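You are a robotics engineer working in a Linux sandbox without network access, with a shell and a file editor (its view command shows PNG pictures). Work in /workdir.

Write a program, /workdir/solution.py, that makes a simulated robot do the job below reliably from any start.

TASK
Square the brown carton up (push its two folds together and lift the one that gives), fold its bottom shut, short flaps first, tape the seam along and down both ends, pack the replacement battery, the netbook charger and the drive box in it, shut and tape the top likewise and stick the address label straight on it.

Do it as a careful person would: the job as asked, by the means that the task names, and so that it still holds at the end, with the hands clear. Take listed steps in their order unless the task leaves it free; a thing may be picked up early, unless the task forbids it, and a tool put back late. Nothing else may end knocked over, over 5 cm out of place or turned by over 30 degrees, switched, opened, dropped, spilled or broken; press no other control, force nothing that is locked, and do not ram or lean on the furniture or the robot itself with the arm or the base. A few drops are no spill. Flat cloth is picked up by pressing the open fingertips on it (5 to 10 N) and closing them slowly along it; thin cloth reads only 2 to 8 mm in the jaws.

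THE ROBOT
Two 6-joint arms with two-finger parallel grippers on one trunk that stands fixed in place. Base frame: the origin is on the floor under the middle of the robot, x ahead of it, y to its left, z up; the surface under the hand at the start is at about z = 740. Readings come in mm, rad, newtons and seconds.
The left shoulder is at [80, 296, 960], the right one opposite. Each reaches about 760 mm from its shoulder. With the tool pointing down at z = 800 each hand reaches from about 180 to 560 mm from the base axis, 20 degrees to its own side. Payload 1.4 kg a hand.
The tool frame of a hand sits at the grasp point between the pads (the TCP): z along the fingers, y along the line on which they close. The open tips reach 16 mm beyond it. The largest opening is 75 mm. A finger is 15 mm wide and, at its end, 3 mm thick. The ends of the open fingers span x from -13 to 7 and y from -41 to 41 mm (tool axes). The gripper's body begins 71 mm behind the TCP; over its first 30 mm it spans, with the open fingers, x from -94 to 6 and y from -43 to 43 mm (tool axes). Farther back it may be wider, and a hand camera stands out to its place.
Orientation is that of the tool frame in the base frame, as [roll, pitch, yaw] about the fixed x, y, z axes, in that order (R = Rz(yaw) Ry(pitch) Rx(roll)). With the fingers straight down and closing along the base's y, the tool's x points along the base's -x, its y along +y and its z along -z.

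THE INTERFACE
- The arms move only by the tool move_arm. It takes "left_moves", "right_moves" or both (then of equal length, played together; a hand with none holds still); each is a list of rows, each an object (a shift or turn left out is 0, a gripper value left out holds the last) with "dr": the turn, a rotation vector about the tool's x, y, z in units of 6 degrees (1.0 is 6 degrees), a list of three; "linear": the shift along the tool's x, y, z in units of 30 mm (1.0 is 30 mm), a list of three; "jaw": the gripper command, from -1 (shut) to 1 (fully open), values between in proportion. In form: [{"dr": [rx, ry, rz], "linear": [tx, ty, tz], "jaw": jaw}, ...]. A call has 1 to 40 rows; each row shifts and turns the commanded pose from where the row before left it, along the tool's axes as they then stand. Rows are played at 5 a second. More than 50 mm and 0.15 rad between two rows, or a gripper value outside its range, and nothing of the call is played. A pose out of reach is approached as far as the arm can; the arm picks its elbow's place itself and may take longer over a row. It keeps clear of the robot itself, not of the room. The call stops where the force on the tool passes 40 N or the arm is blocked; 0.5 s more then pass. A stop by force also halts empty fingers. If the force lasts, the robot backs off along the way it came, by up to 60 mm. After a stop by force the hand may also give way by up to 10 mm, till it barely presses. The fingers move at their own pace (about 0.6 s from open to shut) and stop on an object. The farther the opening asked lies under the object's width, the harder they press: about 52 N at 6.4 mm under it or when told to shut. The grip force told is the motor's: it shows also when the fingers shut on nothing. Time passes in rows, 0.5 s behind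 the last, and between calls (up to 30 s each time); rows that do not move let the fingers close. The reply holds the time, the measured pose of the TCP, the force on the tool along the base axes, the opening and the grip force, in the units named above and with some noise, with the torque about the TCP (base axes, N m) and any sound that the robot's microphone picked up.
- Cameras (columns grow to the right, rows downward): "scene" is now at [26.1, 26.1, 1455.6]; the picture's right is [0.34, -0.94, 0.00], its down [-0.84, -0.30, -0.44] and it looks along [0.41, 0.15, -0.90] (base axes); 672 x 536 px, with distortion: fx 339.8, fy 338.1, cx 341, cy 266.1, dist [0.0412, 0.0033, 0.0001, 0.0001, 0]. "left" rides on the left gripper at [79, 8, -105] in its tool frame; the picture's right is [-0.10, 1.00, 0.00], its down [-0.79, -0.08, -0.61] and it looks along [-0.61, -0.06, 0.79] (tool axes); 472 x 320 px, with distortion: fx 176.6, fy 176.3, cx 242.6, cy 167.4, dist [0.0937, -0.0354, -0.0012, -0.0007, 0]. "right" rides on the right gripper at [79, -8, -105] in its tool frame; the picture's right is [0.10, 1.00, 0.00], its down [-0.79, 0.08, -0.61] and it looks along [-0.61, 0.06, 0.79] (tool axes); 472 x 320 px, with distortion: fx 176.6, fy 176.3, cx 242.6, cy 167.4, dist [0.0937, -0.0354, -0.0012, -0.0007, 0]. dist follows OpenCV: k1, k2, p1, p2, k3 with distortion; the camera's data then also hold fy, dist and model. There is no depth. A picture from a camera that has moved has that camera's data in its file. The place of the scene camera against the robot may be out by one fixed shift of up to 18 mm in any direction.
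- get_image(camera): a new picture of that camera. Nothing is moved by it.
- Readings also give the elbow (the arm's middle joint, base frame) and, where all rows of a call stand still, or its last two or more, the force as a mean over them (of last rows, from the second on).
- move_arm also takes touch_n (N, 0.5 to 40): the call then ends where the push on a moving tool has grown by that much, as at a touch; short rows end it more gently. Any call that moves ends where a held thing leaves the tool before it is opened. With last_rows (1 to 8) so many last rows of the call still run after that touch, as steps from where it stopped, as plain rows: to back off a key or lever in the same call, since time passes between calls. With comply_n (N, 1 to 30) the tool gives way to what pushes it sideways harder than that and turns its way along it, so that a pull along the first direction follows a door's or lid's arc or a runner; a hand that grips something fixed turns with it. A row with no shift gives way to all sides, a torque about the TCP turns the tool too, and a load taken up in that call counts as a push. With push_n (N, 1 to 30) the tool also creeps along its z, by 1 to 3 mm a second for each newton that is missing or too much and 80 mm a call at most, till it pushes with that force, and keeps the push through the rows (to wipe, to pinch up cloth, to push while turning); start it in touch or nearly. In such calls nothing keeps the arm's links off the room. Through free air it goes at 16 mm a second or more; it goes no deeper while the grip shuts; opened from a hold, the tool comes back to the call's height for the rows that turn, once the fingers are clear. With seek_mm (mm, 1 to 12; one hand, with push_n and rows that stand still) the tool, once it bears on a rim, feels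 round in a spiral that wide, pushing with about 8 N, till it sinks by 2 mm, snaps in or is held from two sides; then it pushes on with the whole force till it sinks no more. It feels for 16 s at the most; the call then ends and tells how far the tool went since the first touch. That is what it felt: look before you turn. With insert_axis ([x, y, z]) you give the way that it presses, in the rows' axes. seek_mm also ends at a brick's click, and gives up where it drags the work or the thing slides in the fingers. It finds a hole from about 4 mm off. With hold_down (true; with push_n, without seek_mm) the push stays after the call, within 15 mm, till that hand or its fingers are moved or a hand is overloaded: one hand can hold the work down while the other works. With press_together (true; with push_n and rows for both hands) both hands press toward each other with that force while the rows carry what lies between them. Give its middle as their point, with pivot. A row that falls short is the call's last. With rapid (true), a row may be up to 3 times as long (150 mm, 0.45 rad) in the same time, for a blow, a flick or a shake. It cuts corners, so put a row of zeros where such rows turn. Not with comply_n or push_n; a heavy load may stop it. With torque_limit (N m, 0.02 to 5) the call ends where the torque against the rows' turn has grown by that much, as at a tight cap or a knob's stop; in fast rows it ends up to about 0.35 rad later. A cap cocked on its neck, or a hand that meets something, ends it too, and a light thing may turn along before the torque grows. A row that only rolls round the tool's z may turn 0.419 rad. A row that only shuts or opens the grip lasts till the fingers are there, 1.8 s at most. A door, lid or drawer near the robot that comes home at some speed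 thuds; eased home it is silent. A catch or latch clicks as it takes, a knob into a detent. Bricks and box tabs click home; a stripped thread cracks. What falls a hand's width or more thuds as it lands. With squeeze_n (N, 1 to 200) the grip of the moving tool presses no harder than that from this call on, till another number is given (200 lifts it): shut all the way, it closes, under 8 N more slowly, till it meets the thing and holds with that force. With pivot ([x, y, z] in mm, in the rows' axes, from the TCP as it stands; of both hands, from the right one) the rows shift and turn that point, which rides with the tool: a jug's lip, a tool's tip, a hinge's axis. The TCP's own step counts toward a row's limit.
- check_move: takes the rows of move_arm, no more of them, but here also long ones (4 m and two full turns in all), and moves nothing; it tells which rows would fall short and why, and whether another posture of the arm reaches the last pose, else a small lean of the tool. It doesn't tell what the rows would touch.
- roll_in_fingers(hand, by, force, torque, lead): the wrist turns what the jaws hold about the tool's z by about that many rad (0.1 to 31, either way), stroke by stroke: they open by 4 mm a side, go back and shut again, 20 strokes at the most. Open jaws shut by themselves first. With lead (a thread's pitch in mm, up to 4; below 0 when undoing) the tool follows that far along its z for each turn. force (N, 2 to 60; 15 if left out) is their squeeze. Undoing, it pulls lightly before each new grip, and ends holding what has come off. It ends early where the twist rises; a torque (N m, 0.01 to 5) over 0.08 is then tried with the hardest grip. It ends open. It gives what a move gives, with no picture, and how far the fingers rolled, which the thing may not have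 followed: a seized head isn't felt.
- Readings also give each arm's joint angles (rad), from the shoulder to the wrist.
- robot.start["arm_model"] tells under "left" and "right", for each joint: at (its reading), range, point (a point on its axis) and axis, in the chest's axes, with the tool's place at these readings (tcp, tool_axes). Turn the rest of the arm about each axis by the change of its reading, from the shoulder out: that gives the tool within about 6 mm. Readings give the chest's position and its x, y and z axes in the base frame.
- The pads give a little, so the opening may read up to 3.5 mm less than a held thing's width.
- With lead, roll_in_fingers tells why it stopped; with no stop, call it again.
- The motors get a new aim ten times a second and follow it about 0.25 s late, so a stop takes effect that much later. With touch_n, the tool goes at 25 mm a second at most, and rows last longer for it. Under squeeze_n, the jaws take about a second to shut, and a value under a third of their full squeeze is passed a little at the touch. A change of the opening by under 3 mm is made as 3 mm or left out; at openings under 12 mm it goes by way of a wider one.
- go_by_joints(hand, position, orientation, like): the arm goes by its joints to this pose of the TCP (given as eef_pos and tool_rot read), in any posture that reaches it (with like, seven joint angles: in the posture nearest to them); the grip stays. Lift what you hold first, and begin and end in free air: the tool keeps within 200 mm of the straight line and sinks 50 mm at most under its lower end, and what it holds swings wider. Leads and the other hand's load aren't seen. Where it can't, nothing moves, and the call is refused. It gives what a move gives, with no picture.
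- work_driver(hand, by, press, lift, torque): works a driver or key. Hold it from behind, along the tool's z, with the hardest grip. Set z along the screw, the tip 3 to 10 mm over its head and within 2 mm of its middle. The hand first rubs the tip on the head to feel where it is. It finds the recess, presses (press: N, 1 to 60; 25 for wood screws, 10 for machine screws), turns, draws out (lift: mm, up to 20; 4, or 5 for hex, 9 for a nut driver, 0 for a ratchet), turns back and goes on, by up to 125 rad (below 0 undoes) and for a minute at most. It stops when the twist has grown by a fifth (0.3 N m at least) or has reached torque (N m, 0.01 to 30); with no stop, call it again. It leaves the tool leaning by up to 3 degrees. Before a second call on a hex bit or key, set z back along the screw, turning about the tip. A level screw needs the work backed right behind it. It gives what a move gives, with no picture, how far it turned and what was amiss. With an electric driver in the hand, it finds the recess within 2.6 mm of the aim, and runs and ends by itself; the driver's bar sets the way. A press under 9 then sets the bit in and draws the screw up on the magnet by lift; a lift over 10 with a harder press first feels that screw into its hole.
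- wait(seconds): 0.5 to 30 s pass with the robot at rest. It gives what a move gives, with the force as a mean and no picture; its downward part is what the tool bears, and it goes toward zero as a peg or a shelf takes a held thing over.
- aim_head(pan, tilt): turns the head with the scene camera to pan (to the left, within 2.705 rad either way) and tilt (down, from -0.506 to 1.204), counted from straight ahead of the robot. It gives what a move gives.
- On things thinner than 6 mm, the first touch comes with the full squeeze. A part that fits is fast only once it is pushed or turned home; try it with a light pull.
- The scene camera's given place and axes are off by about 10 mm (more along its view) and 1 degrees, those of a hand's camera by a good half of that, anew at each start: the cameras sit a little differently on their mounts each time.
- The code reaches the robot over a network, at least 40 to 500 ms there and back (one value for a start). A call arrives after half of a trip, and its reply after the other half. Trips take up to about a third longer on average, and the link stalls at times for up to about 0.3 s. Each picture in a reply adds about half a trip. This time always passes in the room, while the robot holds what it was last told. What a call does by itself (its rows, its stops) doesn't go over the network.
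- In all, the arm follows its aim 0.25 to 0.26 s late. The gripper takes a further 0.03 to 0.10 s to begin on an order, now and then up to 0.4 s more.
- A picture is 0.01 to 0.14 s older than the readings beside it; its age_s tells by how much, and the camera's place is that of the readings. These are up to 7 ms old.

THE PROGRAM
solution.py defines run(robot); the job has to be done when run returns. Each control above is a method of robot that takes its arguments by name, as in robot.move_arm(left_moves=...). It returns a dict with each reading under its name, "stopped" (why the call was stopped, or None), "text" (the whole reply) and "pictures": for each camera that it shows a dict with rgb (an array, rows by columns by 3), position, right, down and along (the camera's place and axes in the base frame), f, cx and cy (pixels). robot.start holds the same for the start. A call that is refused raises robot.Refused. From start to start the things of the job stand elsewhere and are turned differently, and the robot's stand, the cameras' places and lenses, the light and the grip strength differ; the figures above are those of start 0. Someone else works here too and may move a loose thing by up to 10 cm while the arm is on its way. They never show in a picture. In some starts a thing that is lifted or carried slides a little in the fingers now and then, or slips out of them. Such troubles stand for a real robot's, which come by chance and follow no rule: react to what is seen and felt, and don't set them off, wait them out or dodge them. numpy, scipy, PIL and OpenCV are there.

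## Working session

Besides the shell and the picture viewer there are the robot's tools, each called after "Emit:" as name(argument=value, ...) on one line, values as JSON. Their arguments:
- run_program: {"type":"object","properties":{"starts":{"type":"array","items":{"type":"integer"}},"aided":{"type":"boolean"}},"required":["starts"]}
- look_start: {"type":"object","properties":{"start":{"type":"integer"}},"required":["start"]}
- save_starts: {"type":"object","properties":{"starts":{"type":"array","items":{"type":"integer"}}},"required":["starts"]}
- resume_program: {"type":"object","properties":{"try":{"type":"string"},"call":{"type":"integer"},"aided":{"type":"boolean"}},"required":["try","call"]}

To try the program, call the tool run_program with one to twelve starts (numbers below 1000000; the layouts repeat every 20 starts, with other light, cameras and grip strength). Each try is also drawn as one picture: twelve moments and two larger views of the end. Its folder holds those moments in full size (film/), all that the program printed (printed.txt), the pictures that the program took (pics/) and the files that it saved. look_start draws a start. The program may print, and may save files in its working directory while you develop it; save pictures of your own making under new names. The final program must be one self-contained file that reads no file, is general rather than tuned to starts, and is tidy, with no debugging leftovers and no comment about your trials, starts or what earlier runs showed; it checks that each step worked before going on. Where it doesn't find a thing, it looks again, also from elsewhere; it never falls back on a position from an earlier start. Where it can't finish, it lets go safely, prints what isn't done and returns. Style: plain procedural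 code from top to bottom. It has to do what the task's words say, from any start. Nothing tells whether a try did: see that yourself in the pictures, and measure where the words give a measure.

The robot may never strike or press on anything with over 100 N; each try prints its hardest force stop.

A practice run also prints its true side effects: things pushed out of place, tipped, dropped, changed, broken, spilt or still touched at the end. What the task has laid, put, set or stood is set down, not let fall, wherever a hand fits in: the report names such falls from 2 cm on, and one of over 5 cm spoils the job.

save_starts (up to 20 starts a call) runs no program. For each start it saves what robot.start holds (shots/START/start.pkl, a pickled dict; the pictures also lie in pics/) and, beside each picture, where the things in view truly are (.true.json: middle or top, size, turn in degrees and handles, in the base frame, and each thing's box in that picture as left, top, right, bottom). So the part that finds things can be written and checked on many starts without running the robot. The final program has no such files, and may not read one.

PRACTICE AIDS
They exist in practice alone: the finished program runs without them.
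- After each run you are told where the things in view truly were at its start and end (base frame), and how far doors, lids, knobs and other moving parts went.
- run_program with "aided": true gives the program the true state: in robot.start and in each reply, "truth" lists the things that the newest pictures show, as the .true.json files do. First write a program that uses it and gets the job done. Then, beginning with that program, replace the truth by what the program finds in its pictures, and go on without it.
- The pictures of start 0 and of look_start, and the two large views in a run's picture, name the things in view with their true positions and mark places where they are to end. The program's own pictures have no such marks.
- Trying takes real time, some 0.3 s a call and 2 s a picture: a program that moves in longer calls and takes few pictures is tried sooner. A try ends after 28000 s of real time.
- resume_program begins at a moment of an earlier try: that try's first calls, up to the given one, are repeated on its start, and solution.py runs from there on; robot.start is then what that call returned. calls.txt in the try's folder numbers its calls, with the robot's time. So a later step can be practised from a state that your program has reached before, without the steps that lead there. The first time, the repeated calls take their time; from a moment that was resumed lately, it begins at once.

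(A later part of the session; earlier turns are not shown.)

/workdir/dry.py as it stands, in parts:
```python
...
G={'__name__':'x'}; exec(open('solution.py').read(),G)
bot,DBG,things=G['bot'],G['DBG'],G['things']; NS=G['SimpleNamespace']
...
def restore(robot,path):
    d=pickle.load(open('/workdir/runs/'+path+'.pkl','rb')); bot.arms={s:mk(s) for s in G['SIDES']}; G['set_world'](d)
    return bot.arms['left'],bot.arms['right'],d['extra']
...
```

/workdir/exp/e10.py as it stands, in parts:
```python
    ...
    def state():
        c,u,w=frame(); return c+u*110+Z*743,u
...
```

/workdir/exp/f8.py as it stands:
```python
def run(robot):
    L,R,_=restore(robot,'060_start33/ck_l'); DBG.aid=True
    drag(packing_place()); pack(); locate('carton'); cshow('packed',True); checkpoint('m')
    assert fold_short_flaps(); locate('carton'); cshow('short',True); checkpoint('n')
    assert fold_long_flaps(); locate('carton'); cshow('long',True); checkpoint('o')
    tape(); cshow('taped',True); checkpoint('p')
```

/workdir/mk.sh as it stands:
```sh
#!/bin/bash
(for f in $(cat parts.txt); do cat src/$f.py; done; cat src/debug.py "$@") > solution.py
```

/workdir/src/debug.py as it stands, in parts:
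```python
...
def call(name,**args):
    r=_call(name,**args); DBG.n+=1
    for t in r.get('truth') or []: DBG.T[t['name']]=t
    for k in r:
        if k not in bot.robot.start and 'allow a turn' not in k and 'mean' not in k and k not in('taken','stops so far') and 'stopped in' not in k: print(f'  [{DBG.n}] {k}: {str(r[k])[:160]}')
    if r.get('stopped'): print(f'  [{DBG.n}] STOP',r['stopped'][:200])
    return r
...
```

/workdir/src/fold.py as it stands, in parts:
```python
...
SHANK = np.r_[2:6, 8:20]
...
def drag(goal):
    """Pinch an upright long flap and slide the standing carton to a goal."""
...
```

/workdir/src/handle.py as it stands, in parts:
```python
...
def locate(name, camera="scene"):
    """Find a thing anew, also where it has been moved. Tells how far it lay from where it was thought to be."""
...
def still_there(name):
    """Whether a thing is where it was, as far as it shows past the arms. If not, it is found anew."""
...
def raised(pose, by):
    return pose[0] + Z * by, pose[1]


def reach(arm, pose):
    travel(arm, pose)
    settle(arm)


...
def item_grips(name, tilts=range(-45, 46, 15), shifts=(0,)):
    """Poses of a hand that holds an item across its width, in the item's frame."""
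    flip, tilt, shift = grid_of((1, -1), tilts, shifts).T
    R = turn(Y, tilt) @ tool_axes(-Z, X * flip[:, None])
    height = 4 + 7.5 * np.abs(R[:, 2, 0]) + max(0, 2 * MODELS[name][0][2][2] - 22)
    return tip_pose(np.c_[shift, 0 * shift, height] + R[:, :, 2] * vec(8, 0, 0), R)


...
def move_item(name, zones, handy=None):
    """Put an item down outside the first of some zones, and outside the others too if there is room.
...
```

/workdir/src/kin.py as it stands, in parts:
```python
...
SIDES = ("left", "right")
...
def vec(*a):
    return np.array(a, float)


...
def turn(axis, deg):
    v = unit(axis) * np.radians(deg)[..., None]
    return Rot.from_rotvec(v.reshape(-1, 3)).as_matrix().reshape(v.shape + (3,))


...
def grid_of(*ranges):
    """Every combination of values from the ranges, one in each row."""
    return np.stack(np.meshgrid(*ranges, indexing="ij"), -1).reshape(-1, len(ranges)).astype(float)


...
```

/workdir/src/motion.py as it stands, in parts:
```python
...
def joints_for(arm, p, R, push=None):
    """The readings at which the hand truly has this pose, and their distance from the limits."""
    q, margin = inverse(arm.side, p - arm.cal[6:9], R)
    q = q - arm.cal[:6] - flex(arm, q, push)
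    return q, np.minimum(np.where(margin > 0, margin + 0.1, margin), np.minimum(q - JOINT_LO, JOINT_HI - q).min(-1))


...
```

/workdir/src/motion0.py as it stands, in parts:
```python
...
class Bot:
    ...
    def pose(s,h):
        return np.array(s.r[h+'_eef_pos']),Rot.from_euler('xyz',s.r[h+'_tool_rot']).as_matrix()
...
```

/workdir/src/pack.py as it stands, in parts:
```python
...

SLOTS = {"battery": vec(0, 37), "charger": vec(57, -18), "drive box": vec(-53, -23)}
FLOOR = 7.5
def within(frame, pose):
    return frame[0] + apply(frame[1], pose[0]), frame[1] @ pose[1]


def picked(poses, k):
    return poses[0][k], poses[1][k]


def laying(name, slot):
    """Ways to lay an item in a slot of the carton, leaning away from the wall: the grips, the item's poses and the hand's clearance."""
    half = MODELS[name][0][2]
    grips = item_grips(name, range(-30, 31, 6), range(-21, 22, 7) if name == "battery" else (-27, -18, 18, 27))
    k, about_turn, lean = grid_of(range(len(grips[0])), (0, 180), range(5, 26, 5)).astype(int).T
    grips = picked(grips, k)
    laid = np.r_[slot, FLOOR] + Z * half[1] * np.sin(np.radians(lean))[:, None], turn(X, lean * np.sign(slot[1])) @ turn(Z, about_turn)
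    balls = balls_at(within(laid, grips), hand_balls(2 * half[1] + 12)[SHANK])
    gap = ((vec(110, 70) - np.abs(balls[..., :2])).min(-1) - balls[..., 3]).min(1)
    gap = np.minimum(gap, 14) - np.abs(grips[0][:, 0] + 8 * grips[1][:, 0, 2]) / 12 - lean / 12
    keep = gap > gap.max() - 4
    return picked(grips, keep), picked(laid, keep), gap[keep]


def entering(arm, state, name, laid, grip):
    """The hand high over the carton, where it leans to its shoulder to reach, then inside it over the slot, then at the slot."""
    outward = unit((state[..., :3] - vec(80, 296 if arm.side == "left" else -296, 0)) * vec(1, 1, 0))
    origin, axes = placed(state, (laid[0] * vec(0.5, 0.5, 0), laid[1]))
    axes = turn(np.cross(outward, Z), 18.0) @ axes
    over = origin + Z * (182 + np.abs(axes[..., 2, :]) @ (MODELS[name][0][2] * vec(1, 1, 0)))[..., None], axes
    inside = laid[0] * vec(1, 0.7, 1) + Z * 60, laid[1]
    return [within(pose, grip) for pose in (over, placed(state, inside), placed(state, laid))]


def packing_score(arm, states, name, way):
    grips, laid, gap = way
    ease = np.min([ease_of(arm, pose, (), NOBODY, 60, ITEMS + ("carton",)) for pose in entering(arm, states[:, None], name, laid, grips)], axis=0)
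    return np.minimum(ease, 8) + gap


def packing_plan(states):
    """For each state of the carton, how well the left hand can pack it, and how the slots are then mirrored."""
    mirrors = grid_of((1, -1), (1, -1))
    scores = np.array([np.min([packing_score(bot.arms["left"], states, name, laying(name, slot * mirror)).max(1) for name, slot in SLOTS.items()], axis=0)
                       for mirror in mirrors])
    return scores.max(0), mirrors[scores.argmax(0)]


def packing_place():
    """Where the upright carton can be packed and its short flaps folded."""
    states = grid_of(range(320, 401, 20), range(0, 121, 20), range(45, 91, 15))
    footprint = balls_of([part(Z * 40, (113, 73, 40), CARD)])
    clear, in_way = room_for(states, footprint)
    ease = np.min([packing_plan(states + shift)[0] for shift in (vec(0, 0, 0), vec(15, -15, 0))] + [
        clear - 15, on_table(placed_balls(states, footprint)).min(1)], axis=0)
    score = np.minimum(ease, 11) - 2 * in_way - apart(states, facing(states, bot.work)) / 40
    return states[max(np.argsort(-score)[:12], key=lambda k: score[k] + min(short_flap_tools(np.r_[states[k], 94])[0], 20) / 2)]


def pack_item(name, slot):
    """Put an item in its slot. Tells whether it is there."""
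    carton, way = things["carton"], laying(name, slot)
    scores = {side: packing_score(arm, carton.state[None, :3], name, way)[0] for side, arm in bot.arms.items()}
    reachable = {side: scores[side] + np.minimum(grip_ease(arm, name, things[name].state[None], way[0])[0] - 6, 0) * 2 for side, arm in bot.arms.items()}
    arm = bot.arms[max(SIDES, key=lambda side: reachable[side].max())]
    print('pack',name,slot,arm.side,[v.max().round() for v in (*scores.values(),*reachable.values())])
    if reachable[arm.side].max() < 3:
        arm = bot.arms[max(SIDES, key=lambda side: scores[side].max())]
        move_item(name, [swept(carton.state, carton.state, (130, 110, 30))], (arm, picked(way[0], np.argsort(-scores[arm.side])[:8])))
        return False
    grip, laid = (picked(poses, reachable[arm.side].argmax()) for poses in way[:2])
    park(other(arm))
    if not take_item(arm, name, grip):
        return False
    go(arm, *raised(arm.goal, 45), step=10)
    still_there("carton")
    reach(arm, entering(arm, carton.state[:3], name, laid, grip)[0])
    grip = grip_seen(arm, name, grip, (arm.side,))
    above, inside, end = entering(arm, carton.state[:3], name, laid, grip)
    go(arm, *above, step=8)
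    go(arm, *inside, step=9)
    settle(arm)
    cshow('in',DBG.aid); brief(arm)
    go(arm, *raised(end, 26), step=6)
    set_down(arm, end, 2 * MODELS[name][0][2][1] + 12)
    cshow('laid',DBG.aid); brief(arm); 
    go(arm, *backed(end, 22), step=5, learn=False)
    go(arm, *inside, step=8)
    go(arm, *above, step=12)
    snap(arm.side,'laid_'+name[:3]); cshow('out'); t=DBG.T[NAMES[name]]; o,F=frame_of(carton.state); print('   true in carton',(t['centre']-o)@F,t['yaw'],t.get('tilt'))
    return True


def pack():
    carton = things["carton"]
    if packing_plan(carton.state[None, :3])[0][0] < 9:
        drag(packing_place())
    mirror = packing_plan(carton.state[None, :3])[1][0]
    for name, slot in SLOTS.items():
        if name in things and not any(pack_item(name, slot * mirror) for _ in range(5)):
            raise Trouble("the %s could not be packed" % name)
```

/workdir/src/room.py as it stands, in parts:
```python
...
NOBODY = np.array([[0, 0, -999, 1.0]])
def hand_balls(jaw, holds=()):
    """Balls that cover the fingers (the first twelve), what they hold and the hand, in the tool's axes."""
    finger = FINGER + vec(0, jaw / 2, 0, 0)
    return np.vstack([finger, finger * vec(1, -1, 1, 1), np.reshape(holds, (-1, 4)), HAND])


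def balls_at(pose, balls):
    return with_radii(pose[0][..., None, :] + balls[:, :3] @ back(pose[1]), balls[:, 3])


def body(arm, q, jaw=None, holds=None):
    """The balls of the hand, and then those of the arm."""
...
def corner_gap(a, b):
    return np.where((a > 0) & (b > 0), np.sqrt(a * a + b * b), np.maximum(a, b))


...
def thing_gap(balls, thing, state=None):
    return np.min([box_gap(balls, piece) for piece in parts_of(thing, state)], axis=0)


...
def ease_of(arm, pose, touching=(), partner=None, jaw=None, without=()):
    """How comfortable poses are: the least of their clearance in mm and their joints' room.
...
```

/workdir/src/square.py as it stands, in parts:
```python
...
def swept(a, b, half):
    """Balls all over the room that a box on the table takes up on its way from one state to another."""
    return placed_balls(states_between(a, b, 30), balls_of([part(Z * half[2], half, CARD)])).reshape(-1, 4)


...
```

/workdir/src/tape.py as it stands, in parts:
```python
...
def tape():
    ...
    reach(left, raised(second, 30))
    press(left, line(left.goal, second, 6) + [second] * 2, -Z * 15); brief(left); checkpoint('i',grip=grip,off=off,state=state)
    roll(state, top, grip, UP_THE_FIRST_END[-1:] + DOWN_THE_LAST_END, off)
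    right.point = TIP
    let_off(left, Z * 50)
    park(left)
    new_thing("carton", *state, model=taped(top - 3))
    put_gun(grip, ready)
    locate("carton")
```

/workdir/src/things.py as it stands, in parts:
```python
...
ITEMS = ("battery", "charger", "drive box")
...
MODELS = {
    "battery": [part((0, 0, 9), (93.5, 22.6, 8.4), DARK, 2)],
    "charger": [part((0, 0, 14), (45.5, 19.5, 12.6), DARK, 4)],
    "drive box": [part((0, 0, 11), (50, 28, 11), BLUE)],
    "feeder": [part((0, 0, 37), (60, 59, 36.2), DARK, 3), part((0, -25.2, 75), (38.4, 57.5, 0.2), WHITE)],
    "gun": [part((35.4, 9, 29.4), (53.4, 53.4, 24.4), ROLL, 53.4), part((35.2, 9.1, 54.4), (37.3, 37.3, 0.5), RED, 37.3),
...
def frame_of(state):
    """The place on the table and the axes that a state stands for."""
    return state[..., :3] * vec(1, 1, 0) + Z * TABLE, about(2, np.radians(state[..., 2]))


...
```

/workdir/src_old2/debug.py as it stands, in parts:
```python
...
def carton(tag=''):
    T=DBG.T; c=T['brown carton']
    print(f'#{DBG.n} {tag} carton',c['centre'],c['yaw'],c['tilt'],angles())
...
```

```bash
cd /workdir; grep -v ' fit ' runs/063_start33/printed.txt | awk '!/hardest press/ || !s[$0 ~ /N$/ ? $(NF-1) : 0]++' | cut -c1-200 | head -50; ls runs/063_start33/*.png | tr '\n' ' '
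```

```text
drag [392.3  47.6 180. ] [360.  40. 240.] left -1.0 1.0 0.0 0.0 92 8
#589 dragged c [358.  38. 789.] front [294.0, 72.0] 60.0 n [  2.  -1. 100.] bbf:90 fbf:90 lbf:90 lw:88 rbf:90
    l p [297.3  76.  884.4] err [ 0.5 -0.4  0.4] [-0.2  0.   0.4] felt [-0.  0. -0.] w 2.7
pack battery [-0. 37.] left [np.float64(12.0), np.float64(10.0), np.float64(12.0), np.float64(-371.0)]
take battery left 45.8
   in hand battery ('left',) [0.8] [ 0.4 -0.2 -1.3  0.  -4.  -0. ]
#623 in c [357.  38. 787.] front [294.0, 72.0] 60.0 n [ -0.  -0. 100.] bbf:90 fbf:90 lbf:90 lw:88 rbf:90
    l p [364.9  22.3 838. ] err [ 0.3 -0.1  0.5] [-0.3  0.3  0.2] felt [-0.   0.   0.1] w 45.8
#632 laid c [357.  38. 787.] front [294.0, 72.0] 60.0 n [ -0.  -0. 100.] bbf:90 fbf:90 lbf:90 lw:88 rbf:90
    l p [373.1  17.8 774.7] err [-1.1  0.8 -2.9] [0.3 0.1 0.3] felt [-0.8  1.   1.9] w 56.7
#636 out c [356.  39. 787.] front [293.0, 73.0] 61.0 n [ -0.  -0. 100.] bbf:90 fbf:90 lbf:90 lw:88 rbf:90
   true in carton [ 4.5 35.4 16. ] -118.0 0
pack charger [-57. -18.] left [np.float64(19.0), np.float64(-116.0), np.float64(19.0), np.float64(-579.0)]
take charger left 39.7
   in hand charger ('left',) [0.8] [-3.5  0.2 -1.4 -0.1 -1.2  0.2]
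#658 in c [356.  39. 787.] front [293.0, 73.0] 61.0 n [ -0.  -0. 100.] bbf:90 fbf:90 lbf:90 lw:88 rbf:90
    l p [366.6  72.2 836.8] err [-0.5  0.   0.4] [-0.1 -0.2  0.7] felt [0.1 0.  0.1] w 39.7
  [659] the left forearm leant on something, up to 13 N: 
  [660] the left forearm leant on something, up to 19 N: 
  [661] the left forearm leant on something, up to 23 N: 
  [662] the left forearm leant on something, up to 26 N: 
  [663] the left forearm leant on something, up to 30 N: 
  [664] the left forearm leant on something, up to 34 N: 
  [664] hardest press of base, trunk or arm so far: 34 N
  [664] STOP stopped in row 3 (left hand): the arm was blocked (forearm on something outside); the commanded pose is now the measured one
  [665] the left forearm leant on something, up to 17 N: 
  [666] the left forearm leant on something, up to 20 N: 
#667 laid c [362.  36. 795.] front [299.0, 70.0] 60.0 n [10. -6. 99.] bbf:90 fbf:90 lbf:89 lw:88 rbf:89
    l p [390.5  46.3 802.2] err [ 28.1 -28.5  25.7] [-8.3 -6.5 -0.5] felt [-0.5  7.2 -7.1] w 50.4
  [668] the left forearm leant on something, up to 19 N: 
  [669] the left forearm leant on something, up to 10 N: 
#671 out c [357.  38. 787.] front [294.0, 73.0] 60.0 n [ -0.  -0. 100.] bbf:90 fbf:90 lbf:89 lw:88 rbf:89
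   true in carton [-42.9  -6.6  30. ] -121.0 32
pack drive box [ 53. -23.] left [np.float64(12.0), np.float64(-80.0), np.float64(-217.0), np.float64(-485.0)]
move drive box 11 left [533. 248. -27.] [530. 250. -72.] 0.0
take drive box left 55.0
pack drive box [ 53. -23.] left [np.float64(12.0), np.float64(-80.0), np.float64(12.0), np.float64(-387.0)]
take drive box left 55.0
   in hand drive box ('left',) [0.7] [-3.  -0.2  2.   0.1  0.2 -0.1]
#721 in c [357.  38. 787.] front [294.0, 73.0] 60.0 n [ -0.  -0. 100.] bbf:90 fbf:90 lbf:89 lw:88 rbf:89
    l p [333.3  19.7 834.2] err [-0.  -0.6 -0.3] [0.2 0.1 0.3] felt [0.1 0.1 0.1] w 55.0
  [722] the left forearm leant on something, up to 13 N: 
  [723] the left forearm leant on something, up to 19 N: 
  [724] the left forearm leant on something, up to 24 N: 
  [725] the left forearm leant on something, up to 29 N: 
  [726] the left forearm leant on something, up to 33 N: 
  [727] the left forearm leant on something, up to 35 N: 
  [727] hardest press of base, trunk or arm so far: 35 N
  [727] STOP stopped in row 3 (left hand): the arm was blocked (forearm on something outside); the commanded pose is now the measured one
  [728] the left forearm leant on something, up to 20 N: 
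runs/063_start33/film.png runs/063_start33/laid_bat.png runs/063_start33/laid_cha.png runs/063_start33/laid_dri.png runs/063_start33/v577_scene.png runs/063_start33/v594_scene.png runs/063_start33/v601_left.png runs/063_start33/v610_scene.png runs/063_start33/v617_left.png runs/063_start33/v641_left.png runs/063_start33/v648_scene.png runs/063_start33/v654_left.png runs/063_start33/v678_left.png runs/063_start33/v697_left.png runs/063_start33/v703_left.png runs/063_start33/v709_scene.png runs/063_start33/v716_left.png runs/063_start33/v737_scene.png runs/063_start33/v744_scene.png 
```

```bash
cd /workdir; cat > tmp/q.py <<'E'
import sys
sys.argv=['x']
src=open('dry.py').read().split("DBG.dry=1")[0]; exec(src); globals().update(G); restore(None,'060_start33/ck_l')
sd=G['set_down']
def set_down(arm,pose,jaw):
    c=things['carton']; o,F=frame_of(c.state)
    for z in (0,35):
        b=body(arm,joints_for(arm,*raised(pose,z))[0],holds=()); g=thing_gap(b,c)
        print(z,[(int(k),round(g[k]),((b[k,:3]-o)@F).round().tolist(),b[k,3]) for k in np.argsort(g)[:4]])
    b=body(arm,joints_for(arm,*pose)[0],holds=())
    print('q',np.degrees(joints_for(arm,*pose)[0]).round(),'\n',np.c_[(b[16:26,:3]-o)@F,b[16:26,3],(b[16:26,:3]-pose[0])@pose[1]].round())
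    sd(arm,pose,jaw)
G['set_down']=set_down
drag(packing_place()); pack()
E
export OMP_NUM_THREADS=1 OPENBLAS_NUM_THREADS=1; python tmp/q.py | grep -v -E '^(take|pack|drag|   true)' | sed 's/np.float64//g'; sed -n 1,60p src/kin.py
```

```text
0 [(20, -2, [-65.0, -36.0, 177.0], (40.0)), (14, 8, [-76.0, -19.0, 91.0], (26.0)), (15, 10, [-76.0, 21.0, 110.0], (26.0)), (19, 12, [77.0, -25.0, 154.0], (21.0))]
35 [(14, 10, [-76.0, -19.0, 126.0], (26.0)), (15, 12, [-76.0, 20.0, 145.0], (26.0)), (16, 19, [-56.0, -19.0, 175.0], (36.0)), (20, 19, [-65.0, -36.0, 212.0], (40.0))]
q [ 33.  35. 121.  -1.  80.  95.] 
 [[ -56.  -18.  140.   36.  -44.   -2. -126.]
 [   5.  -26.  155.   10.   20.   -2. -129.]
 [  34.  -26.  157.   10.   48.   -2. -125.]
 [  77.  -25.  154.   21.   90.   -2. -113.]
 [ -65.  -36.  177.   40.  -44.   -1. -167.]
 [ -64.    9.  199.   36.  -42.  -51. -168.]
 [ -72. -224.  442.   55.   16.   57. -481.]
 [ -66.  -69.  243.   42.  -30.    0. -240.]
 [ -67.  -89.  289.   42.  -20.   -1. -289.]
 [ -68. -109.  334.   42.  -10.   -1. -338.]]
0 [(21, -33, [88.0, 66.0, 148.0], (36.0)), (20, -2, [72.0, 23.0, 167.0], (40.0)), (12, 16, [10.0, 28.0, 104.0], (26.0)), (16, 19, [55.0, 13.0, 131.0], (36.0))]
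35 [(21, -18, [87.0, 66.0, 183.0], (36.0)), (20, 15, [72.0, 23.0, 202.0], (40.0)), (12, 15, [10.0, 28.0, 139.0], (26.0)), (16, 19, [55.0, 13.0, 166.0], (36.0))]
q [ 51.  60.  72.  71. 109. -67.] 
 [[  55.   13.  131.   36.  -43.   -1. -126.]
 [  -2.   20.  159.   10.   21.   -1. -129.]
 [ -29.   23.  167.   10.   49.   -1. -126.]
 [ -73.   24.  173.   21.   91.   -1. -114.]
 [  72.   23.  167.   40.  -43.   -1. -167.]
 [  88.   66.  148.   36.  -61.   46. -167.]
 [   7. -160.  355.   55.   71. -226. -263.]
 [  82.   49.  236.   42.  -23.    7. -238.]
 [  69.   14.  269.   42.   -2.  -35. -254.]
 [  56.  -21.  303.   42.   19.  -77. -270.]]
move drive box 11 left [533. 248. -27.] [530. 250. -72.] 0.0
0 [(15, 62, [-202.0, 81.0, 107.0], (26.0)), (20, 82, [-237.0, 75.0, 188.0], (40.0)), (16, 84, [-237.0, 75.0, 146.0], (36.0)), (14, 101, [-235.0, 110.0, 107.0], (26.0))]
35 [(15, 60, [-202.0, 81.0, 142.0], (26.0)), (16, 85, [-237.0, 75.0, 181.0], (36.0)), (20, 94, [-237.0, 75.0, 223.0], (40.0)), (14, 100, [-235.0, 110.0, 142.0], (26.0))]
q [ 12.  63.  59.  58.  92. -58.] 
 [[-237.   75.  146.   36.  -44.    0. -126.]
 [-280.   28.  149.   10.   20.    0. -129.]
 [-299.    7.  145.   10.   48.    0. -125.]
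 [-328.  -24.  133.   21.   90.    0. -113.]
 [-237.   75.  188.   40.  -44.    0. -168.]
 [-253.  122.  188.   36.  -68.   44. -168.]
 [-160. -152.  342.   55.   71. -209. -322.]
 [-237.   75.  262.   42.  -44.   -0. -242.]
 [-224.   35.  288.   42.  -24.  -37. -268.]
 [-210.   -5.  315.   42.   -3.  -74. -295.]]
0 [(21, -31, [-76.0, 77.0, 147.0], (36.0)), (20, -2, [-76.0, 30.0, 164.0], (40.0)), (13, 14, [-14.0, 30.0, 100.0], (26.0)), (14, 15, [-69.0, -20.0, 93.0], (26.0))]
35 [(21, -18, [-76.0, 77.0, 182.0], (36.0)), (20, 12, [-76.0, 30.0, 199.0], (40.0)), (13, 14, [-14.0, 30.0, 135.0], (26.0)), (16, 16, [-59.0, 17.0, 164.0], (36.0))]
q [31. 56. 81. 64. 67. 93.] 
 [[ -59.   17.  129.   36.  -43.    1. -126.]
 [  -2.   27.  156.   10.   21.    1. -129.]
 [  25.   30.  164.   10.   49.    1. -125.]
 [  68.   32.  170.   21.   91.    1. -114.]
 [ -76.   30.  164.   40.  -44.    1. -167.]
 [ -76.   77.  147.   36.  -44.  -49. -167.]
 [ -77. -156.  372.   55.    9.  246. -288.]
 [ -76.   55.  234.   42.  -13.    0. -235.]
 [ -76.   21.  270.   42.   -4.   45. -255.]
 [ -76.  -13.  307.   42.    5.   90. -276.]]
from types import SimpleNamespace

import cv2
import numpy as np
from scipy.ndimage import maximum_filter1d
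from scipy.spatial.transform import Rotation as Rot

# ---------------------------------------------------------------- geometry and the arms' kinematics
# Lengths are in mm. A pose is (position, axes). Most functions also take stacks of their arguments.

X, Y, Z = np.eye(3)
SIDES = ("left", "right")
JOINT_LO = np.array([-2.583, -1.536, 0.035, -1.536, 0.035, -2.059])
JOINT_HI = np.array([3.019, 2.059, 3.054, 1.536, 3.107, 2.059])
TOOL0 = np.array([[0., 0, 1], [0, 1, 0], [-1, 0, 0]])


def vec(*a):
    return np.array(a, float)


def size(v):
    return np.linalg.norm(v, axis=-1)


def unit(v):
    return np.asarray(v, float) / size(v)[..., None]


def turn(axis, deg):
    v = unit(axis) * np.radians(deg)[..., None]
    return Rot.from_rotvec(v.reshape(-1, 3)).as_matrix().reshape(v.shape + (3,))


def rotvec(R):
    return Rot.from_matrix(R).as_rotvec()


def back(R):
    return np.swapaxes(R, -1, -2)


def apply(R, v):
    return (R @ np.asarray(v, float)[..., None])[..., 0]


def axes_of(*columns):
    return np.stack(np.broadcast_arrays(*columns), -1)


def tool_axes(z, x):
    """Tool orientation with the fingers along z and the camera side as near to x as can be."""
    z = unit(z)
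    x = unit(x - z * (x * z).sum(-1, keepdims=True))
    return axes_of(x, np.cross(z, x), z)


def stacked(poses):
    return np.array([p for p, _ in poses]), np.array([R for _, R in poses])
```

View /workdir/runs/063_start33/film.png

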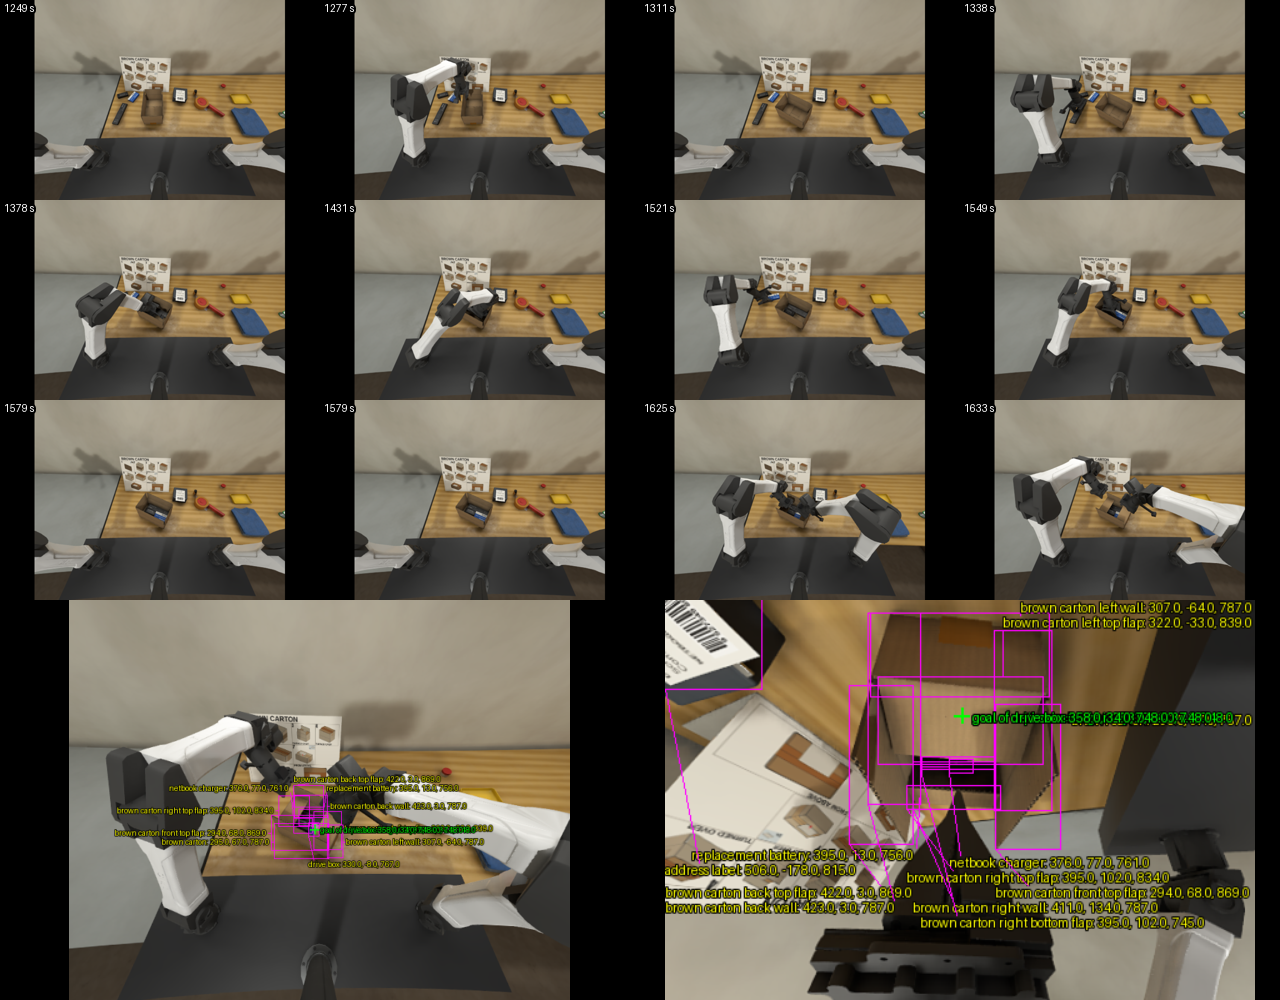

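```bash
cd /workdir; python - <<'E'
def sub(f,a,b):
    s=open(f).read(); assert a in s,(f,a); open(f,'w').write(s.replace(a,b))
s=open('src/pack.py').read(); a=s.index('def laying'); b=s.index('def entering')
s=s[:a]+'''def laying(name, slot):
    """Ways to lay an item in a slot of the carton, leaning away from the wall: the grips, the item's poses, the hand's clearance and their costs."""
    half = MODELS[name][0][2]
    grips = item_grips(name, range(-30, 31, 6), range(-21, 22, 7) if name == "battery" else range(-27, 28, 9))
    k, about_turn, lean = grid_of(range(len(grips[0])), (0, 180), range(5, 26, 5)).astype(int).T
    grips = picked(grips, k)
    laid = np.r_[slot, FLOOR] + Z * half[1] * np.sin(np.radians(lean))[:, None], turn(X, lean * np.sign(slot[1])) @ turn(Z, about_turn)
    balls = balls_at(within(laid, grips), hand_balls(2 * half[1] + 12)[SHANK])
    gap = ((vec(110, 70) - np.abs(balls[..., :2])).min(-1) - balls[..., 3]).min(1)
    cost = np.abs(grips[0][:, 0] + 8 * grips[1][:, 0, 2]) / 20 + lean / 20
    keep = gap > 1
    return picked(grips, keep), picked(laid, keep), gap[keep], cost[keep]


'''+s[b:]
a=s.index('def packing_score'); b=s.index('def packing_plan')
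s=s[:a]+'''def packing_score(arm, states, name, way):
    """How well each way does for each state of the carton. The wrist too must pass between the flaps."""
    grips, laid, gap, cost = way
    poses = entering(arm, states[:, None], name, laid, grips)
    ease = np.min([ease_of(arm, pose, (), NOBODY, 60, ITEMS + ("carton",)) for pose in poses], axis=0)
    wrist = body(arm, joints_for(arm, *poses[-1])[0], holds=())[..., 20:24, :]
    origin, axes = frame_of(states[:, None])
    wrist[..., :3] = (wrist[..., :3] - origin[..., None, :]) @ axes
    inside = (vec(110, 70) - np.abs(wrist[..., :2])).min(-1)
    wrist_gap = (corner_gap(inside, wrist[..., 2] - 164) - wrist[..., 3]).min(-1) + 6
    return np.minimum(np.minimum(ease + 4, 14), np.minimum(gap, wrist_gap)) - cost


'''+s[b:]
open('src/pack.py','w').write(s)
E
./mk.sh exp/f8.py; cat > tmp/q.py <<'E'
import sys
sys.argv=['x']
src=open('dry.py').read().split("DBG.dry=1")[0]; exec(src); globals().update(G); restore(None,'060_start33/ck_l')
L=bot.arms['left']
print([len(laying(n,s)[2]) for n,s in SLOTS.items()])
for xy in ((340,40),(380,100),(420,40)):
  S=np.array([(*xy,yaw) for yaw in range(0,360,15)],float); print(xy); print('         ',' '.join('%3d'%y for y in S[:,2]))
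  for n,s in SLOTS.items():
    for mx in (1,-1):
        if n=='battery' and mx<0: continue
        print(n[:3],'%2d'%mx,'  ',' '.join('%3d'%max(v,-9) for v in packing_score(L,S,n,laying(n,s*vec(mx,1))).max(1).round()))
E
export OMP_NUM_THREADS=1 OPENBLAS_NUM_THREADS=1; time python tmp/q.py
```

```text
[60, 102, 76]
(340, 40)
            0  15  30  45  60  75  90 105 120 135 150 165 180 195 210 225 240 255 270 285 300 315 330 345
bat  1     -7  -9  -9  -9  -9  -9  -9  -1  -1  -1   0   1   1   1   1   1   1   1   1   1   1  -1  -1  -1
cha  1      8   8   8   8   8  -5  -9  -9  -9  -9  -9  -9  -9  -7   2   2   5   8   8   8   8   8   8   8
cha -1     -9  -7   8   8   8   8   8   8   8   8   8   8   8   8   6   3   2  -2  -9  -9  -9  -9  -9  -9
dri  1     -9  -9   3   5   6   6   3   3   3   3   3   3   3   3   0  -5  -8  -9  -9  -9  -9  -9  -9  -9
dri -1      3   6   6   6   3  -9  -9  -9  -9  -9  -9  -9  -9  -9  -9  -6  -1   3   3   3   3   3   3   3
(380, 100)
            0  15  30  45  60  75  90 105 120 135 150 165 180 195 210 225 240 255 270 285 300 315 330 345
bat  1     -2  -9  -9  -9  -9  -9  -9  -7  -1  -1  -1   1   1   1   1   1   1   1   1   1   1   0  -1  -1
cha  1      8   8   8   8   8   5  -7  -9  -9  -9  -9  -9  -9  -9   1   2   3   6   8   8   8   8   8   8
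cha -1     -9  -9   1   8   8   8   8   8   8   8   8   8   8   8   8   5   2   2  -8  -9  -9  -9  -9  -9
dri  1     -9  -9  -8   3   6   6   3   3   3   3   3   3   3   3   3  -1  -6  -9  -9  -9  -9  -9  -9  -9
dri -1      3   3   6   6   5   3  -9  -9  -9  -9  -9  -9  -9  -9  -9  -8  -5   1   3   3   3   3   3   3
(420, 40)
            0  15  30  45  60  75  90 105 120 135 150 165 180 195 210 225 240 255 270 285 300 315 330 345
bat  1     -3  -9  -9  -9  -9  -9  -9  -9  -1  -1  -1   1   1   1   1   1   1   1   1   1   1  -1  -1  -1
cha  1      8   8   8   8   8   4  -9  -9  -9  -9  -9  -9  -9  -9   2   2   4   8   8   8   8   8   8   8
cha -1     -9  -9   4   8   8   8   8   8   8   8   8   8   8   8   8   5   2   2  -9  -9  -9  -9  -9  -9
dri  1     -9  -9   0   3   6   6   3   3   3   3   3   3   3   3   3  -3  -7  -9  -9  -9  -9  -9  -9  -9
dri -1      3   3   6   6   3   0  -9  -9  -9  -9  -9  -9  -9  -9  -9  -8  -4   2   3   3   3   3   3   3
real	0m1.783s
user	0m1.672s
sys	0m0.071s
```

```bash
cd /workdir; python - <<'E'
def sub(f,a,b):
    s=open(f).read(); assert a in s,(f,a); open(f,'w').write(s.replace(a,b))
sub('src/pack.py','vec(0, 37), "charger": vec(57, -18), "drive box": vec(-53, -23)','vec(0, 8), "charger": vec(58, -10), "drive box": vec(-49, -14)')
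sub('src/pack.py','range(5, 26, 5)','range(-5, 21, 5)')
sub('src/pack.py','np.sin(np.radians(lean))[:, None]','np.sin(np.radians(abs(lean)))[:, None]')
sub('src/pack.py','+ lean / 20','+ abs(lean) / 20')
sub('src/pack.py','half[1] + 12)[SHANK]','half[1] + 8)[SHANK]')
sub('src/pack.py','keep = gap > 1','keep = gap > 4')
E
./mk.sh exp/f8.py; export OMP_NUM_THREADS=1 OPENBLAS_NUM_THREADS=1; time python tmp/q.py
```

```text
[60, 82, 38]
(340, 40)
            0  15  30  45  60  75  90 105 120 135 150 165 180 195 210 225 240 255 270 285 300 315 330 345
bat  1      4   4   4   4   4   4   4   4   2   2   4   4   4   7   7   7   7   7   4   4   4   3   2   3
cha  1      9   9   9   9   9  -7  -9  -9  -9  -9  -9  -9  -9  -7   6   6   9   9   9   9   9   9   9   9
cha -1     -9  -7   9   9   9   9   9   9   9   9   9   9   9   9   9   6   6  -5  -9  -9  -9  -9  -9  -9
dri  1     -9  -9   6   6   6   6   6   6   6   6   6   6   6   6   6   1  -2  -5  -9  -9  -9  -9  -9  -9
dri -1      6   6   6   6   6  -8  -9  -9  -9  -9  -9  -9  -9  -7  -3   0   5   6   6   6   6   6   6   6
(380, 100)
            0  15  30  45  60  75  90 105 120 135 150 165 180 195 210 225 240 255 270 285 300 315 330 345
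bat  1      4   4   4   4   4   4   4   4   3   2   3   4   4   4   7   7   7   7   5   4   4   4   2   2
cha  1      9   9   9   9   9   6  -8  -9  -9  -9  -9  -9  -9  -9   3   6   6   9   9   9   9   9   9   9
cha -1     -9  -9  -7   9   9   9   9   9   9   9   9   9   9   9   9   9   6   6  -8  -9  -9  -9  -9  -9
dri  1     -9  -9  -8   6   6   6   6   6   6   6   6   6   6   6   6   4   0  -3  -7  -9  -9  -9  -9  -9
dri -1      6   6   6   6   6   6  -9  -9  -9  -9  -9  -9  -9  -9  -5  -2   2   6   6   6   6   6   6   6
(420, 40)
            0  15  30  45  60  75  90 105 120 135 150 165 180 195 210 225 240 255 270 285 300 315 330 345
bat  1      4   4   4   4   4   4   4   4   3   2   3   4   4   4   7   7   7   7   4   4   4   3   2   3
cha  1      9   9   9   9   9   4  -9  -9  -9  -9  -9  -9  -9  -9   5   6   8   9   9   9   9   9   9   9
cha -1     -9  -9   4   9   9   9   9   9   9   9   9   9   9   9   9   9   6   5  -9  -9  -9  -9  -9  -9
dri  1     -9  -9   4   6   6   6   6   6   6   6   6   6   6   6   6   4  -1  -4  -9  -9  -9  -9  -9  -9
dri -1      6   6   6   6   6   4  -9  -9  -9  -9  -9  -9  -9  -9  -4  -1   3   6   6   6   6   6   6   6
real	0m1.439s
user	0m1.345s
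sys	0m0.058s
```

```bash
cd /workdir; python - <<'E'
def sub(f,a,b):
    s=open(f).read(); assert a in s,(f,a); open(f,'w').write(s.replace(a,b))
sub('src/pack.py','vec(0, 8), "charger": vec(58, -10), "drive box": vec(-49, -14)','vec(0, 41), "charger": vec(58, -14), "drive box": vec(-49, -21)')
sub('src/pack.py','range(-5, 21, 5)','range(0, 26, 5)')
sub('src/pack.py','np.sin(np.radians(abs(lean)))[:, None]','np.sin(np.radians(lean))[:, None]')
sub('src/pack.py','+ abs(lean) / 20','+ lean / 20')
sub('src/pack.py','- balls[..., 3]).min(1)','- balls[..., 3] + 7 * (SHANK < 12)).min(1)')
E
./mk.sh exp/f8.py; cat >> tmp/q.py <<'E'
for yaw,mx in ((45,1),(60,1),(45,-1),(60,-1)):
  S=np.array([(350,50,yaw)],float)
  for n,s in SLOTS.items():
    w=laying(n,s*vec(mx,1)); sc=packing_score(L,S,n,w)[0]; k=sc.argmax(); p=within(picked(w[1],k),picked(w[0],k))
    print(yaw,mx,n[:3],sc[k].round(1),'gap',w[2][k].round(1),'tcp',p[0].round(),'z',(p[1][:,2]*100).round(),'x',(p[1][:,0]*100).round(), 'n',(sc>sc.max()-2).sum())
E
export OMP_NUM_THREADS=1 OPENBLAS_NUM_THREADS=1; time python tmp/q.py
```

```text
[40, 90, 66]
(340, 40)
            0  15  30  45  60  75  90 105 120 135 150 165 180 195 210 225 240 255 270 285 300 315 330 345
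bat  1     -9  -9  -9  -9  -9  -9  -9  -7  -7  -4   0   4   4   5   5   5   5   5   4   4   1  -3  -6  -7
cha  1      9   9   9   9   9  -7  -9  -9  -9  -9  -9  -9  -9  -7   8   8   9   9   9   9   9   9   9   9
cha -1     -9  -9   9   9   9   9   9   9   9   9   9   9   9   9   9   8   8  -5  -9  -9  -9  -9  -9  -9
dri  1     -9  -9   8   8   8   8   8   8   8   8   8   8   8   6   6   2  -1  -5  -9  -9  -9  -9  -9  -9
dri -1      8   8   8   8   8  -8  -9  -9  -9  -9  -9  -9  -9  -7  -2   1   6   6   8   8   8   8   8   8
(380, 100)
            0  15  30  45  60  75  90 105 120 135 150 165 180 195 210 225 240 255 270 285 300 315 330 345
bat  1     -7  -9  -9  -9  -9  -9  -9  -9  -7  -6  -3   1   4   4   5   5   5   5   4   4   4   0  -4  -7
cha  1      9   9   9   9   9   6  -9  -9  -9  -9  -9  -9  -9  -9   3   8   8   9   9   9   9   9   9   9
cha -1     -9  -9  -6   9   9   9   9   9   9   9   9   9   9   9   9   9   8   7  -7  -9  -9  -9  -9  -9
dri  1     -9  -9  -8   8   8   8   8   8   8   8   8   8   8   8   6   6   1  -2  -7  -9  -9  -9  -9  -9
dri -1      8   8   8   8   8   6  -9  -9  -9  -9  -9  -9  -9  -9  -2  -1   3   6   6   8   8   8   8   8
(420, 40)
            0  15  30  45  60  75  90 105 120 135 150 165 180 195 210 225 240 255 270 285 300 315 330 345
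bat  1     -9  -9  -9  -9  -9  -9  -9  -9  -9  -5  -2   3   4   4   5   5   5   5   4   4   4  -1  -5  -7
cha  1      9   9   9   9   9   4  -9  -9  -9  -9  -9  -9  -9  -9   5   8   9   9   9   9   9   9   9   9
cha -1     -9  -9   4   9   9   9   9   9   9   9   9   9   9   9   9   9   8   5  -9  -9  -9  -9  -9  -9
dri  1     -9  -9   4   8   8   8   8   8   8   8   8   8   8   8   6   4   0  -2  -9  -9  -9  -9  -9  -9
dri -1      8   8   8   8   8   4  -9  -9  -9  -9  -9  -9  -9  -9  -2   0   4   6   8   8   8   8   8   8
45 1 bat -21.1 gap 5.0 tcp [ 7. 34. 34.] z [  0.  34. -94.] x [-100.    0.    0.] n 6
45 1 cha 8.8 gap 9.1 tcp [ 54. -12.  34.] z [ 50.  -8. -86.] x [-87.  -4. -50.] n 8
45 1 dri 7.9 gap 9.1 tcp [-54. -15.  36.] z [-50. -22. -84.] x [ 87. -13. -48.] n 10
60 1 bat -19.9 gap 5.5 tcp [19. 34. 35.] z [ 31.  33. -89.] x [ 95. -11.  29.] n 6
60 1 cha 8.8 gap 9.1 tcp [ 54. -12.  34.] z [ 50.  -8. -86.] x [-87.  -4. -50.] n 4
60 1 dri 7.9 gap 9.1 tcp [-54. -15.  36.] z [-50. -22. -84.] x [ 87. -13. -48.] n 14
45 -1 bat -21.1 gap 5.0 tcp [ 7. 34. 34.] z [  0.  34. -94.] x [-100.    0.    0.] n 6
45 -1 cha 8.8 gap 9.1 tcp [-54. -12.  34.] z [-50.  -8. -86.] x [ 87.  -4. -50.] n 4
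45 -1 dri 7.9 gap 9.1 tcp [ 54. -15.  36.] z [ 50. -22. -84.] x [-87. -13. -48.] n 14
60 -1 bat -19.9 gap 5.5 tcp [19. 34. 35.] z [ 31.  33. -89.] x [ 95. -11.  29.] n 6
60 -1 cha 8.8 gap 9.1 tcp [-54. -12.  34.] z [-50.  -8. -86.] x [ 87.  -4. -50.] n 10
60 -1 dri 7.9 gap 9.1 tcp [ 54. -15.  36.] z [ 50. -22. -84.] x [-87. -13. -48.] n 8
real	0m1.830s
user	0m1.760s
sys	0m0.043s
```

```bash
cd /workdir; python - <<'E'
def sub(f,a,b):
    s=open(f).read(); assert a in s,(f,a); open(f,'w').write(s.replace(a,b))
sub('src/pack.py','range(0, 121, 20), range(45, 91, 15))','range(0, 121, 20), np.arange(30, 83, 7.5))')
sub('src/pack.py','packing_plan(states + shift)[0] for shift in (vec(0, 0, 0), vec(15, -15, 0))]','3 * packing_plan(states + shift)[0] for shift in (vec(0, 5, -3), vec(5, -5, 3))]')
sub('src/pack.py','np.minimum(ease, 11) - 2 * in_way','np.minimum(ease, 15) - 2 * in_way')
sub('src/pack.py','''    if packing_plan(carton.state[None, :3])[0][0] < 9:
        drag(packing_place())
''','''    if packing_plan(carton.state[None, :3])[0][0] < 4:
        drag(packing_place())
''')
sub('src/pack.py','''    still_there("carton")
    reach(arm, entering''','''    locate("carton")
    reach(arm, entering''')
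sub('src/pack.py','2 * MODELS[name][0][2][1] + 12)','2 * MODELS[name][0][2][1] + 9)')
sub('src/pack.py','if reachable[arm.side].max() < 3:','if reachable[arm.side].max() < max(score.max() for score in scores.values()) - 2:')
sub('src/debug.py',"'mean' not in k and","'mean' not in k and 'hardest' not in k and")
E
./mk.sh exp/f8.py; export OMP_NUM_THREADS=1 OPENBLAS_NUM_THREADS=1; python dry.py 2>&1 | grep -v '^   [( ]' | tail -20
```

```text
drag [392.3  47.6 180. ] [400.   40.  217.5] left -1.0 1.0 0.0 0.0 72 6
pack battery [ 0. 41.] left [np.float64(5.0), np.float64(-60.0), np.float64(5.0), np.float64(-449.0)]
take battery left 44.2
   true in carton [-149.3 -242.2    9. ] 168.0 0
pack charger [ 58. -14.] left [np.float64(8.0), np.float64(-79.0), np.float64(8.0), np.float64(-549.0)]
take charger left 38.0
   true in carton [-302.4 -146.1   14. ] 110.0 0
pack drive box [-49. -21.] left [np.float64(6.0), np.float64(8.0), np.float64(6.0), np.float64(-403.0)]
take drive box left 55.0
   true in carton [-226.7  -76.9   11. ] 152.0 0
tools 13 [ 2.  4. -9.] [ 5. -8. -3.] [-5.  0. -9.] [ 9. -0. -5.]
drag [400.   40.  217.5] [425.  20. 170.] left -1.0 1.0 10.0 0.0 82 7
tools 29 [ 0.  7. -7.] [ 9. -4. -4.] [-0. -7. -7.] [10. -0.  0.]
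take gun right 21.5
dry end, calls 736 cpu 38
```

```bash
cd /workdir; python - <<'E'
def sub(f,a,b):
    s=open(f).read(); assert a in s,(f,a); open(f,'w').write(s.replace(a,b))
sub('src/pack.py','''    if reachable[arm.side].max() < max(score.max() for score in scores.values()) - 2:
        arm = bot.arms[max(SIDES, key=lambda side: scores[side].max())]
        move_item(name, [swept(carton.state, carton.state, (130, 110, 30))], (arm, picked(way[0], np.argsort(-scores[arm.side])[:8])))''','''    enough = min(max(score.max() for score in scores.values()) - 1.5, 6)
    if reachable[arm.side].max() < enough:
        arm = bot.arms[max(SIDES, key=lambda side: scores["left"].max() > enough, reverse=False) if 0 else "left" if scores["left"].max() > enough else "right"]
        move_item(name, [swept(carton.state, carton.state, (130, 110, 30))], (arm, picked(way[0], scores[arm.side] > enough)))''')
sub('src/pack.py','''max(SIDES, key=lambda side: scores["left"].max() > enough, reverse=False) if 0 else ''','')
E
./mk.sh exp/f8.py; export OMP_NUM_THREADS=1 OPENBLAS_NUM_THREADS=1; python dry.py 2>&1 | grep -v '^   [( ]' | tail -3
```

```text
tools 29 [ 0.  7. -7.] [ 9. -4. -4.] [-0. -7. -7.] [10. -0.  0.]
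take gun right 21.5
dry end, calls 736 cpu 38
```

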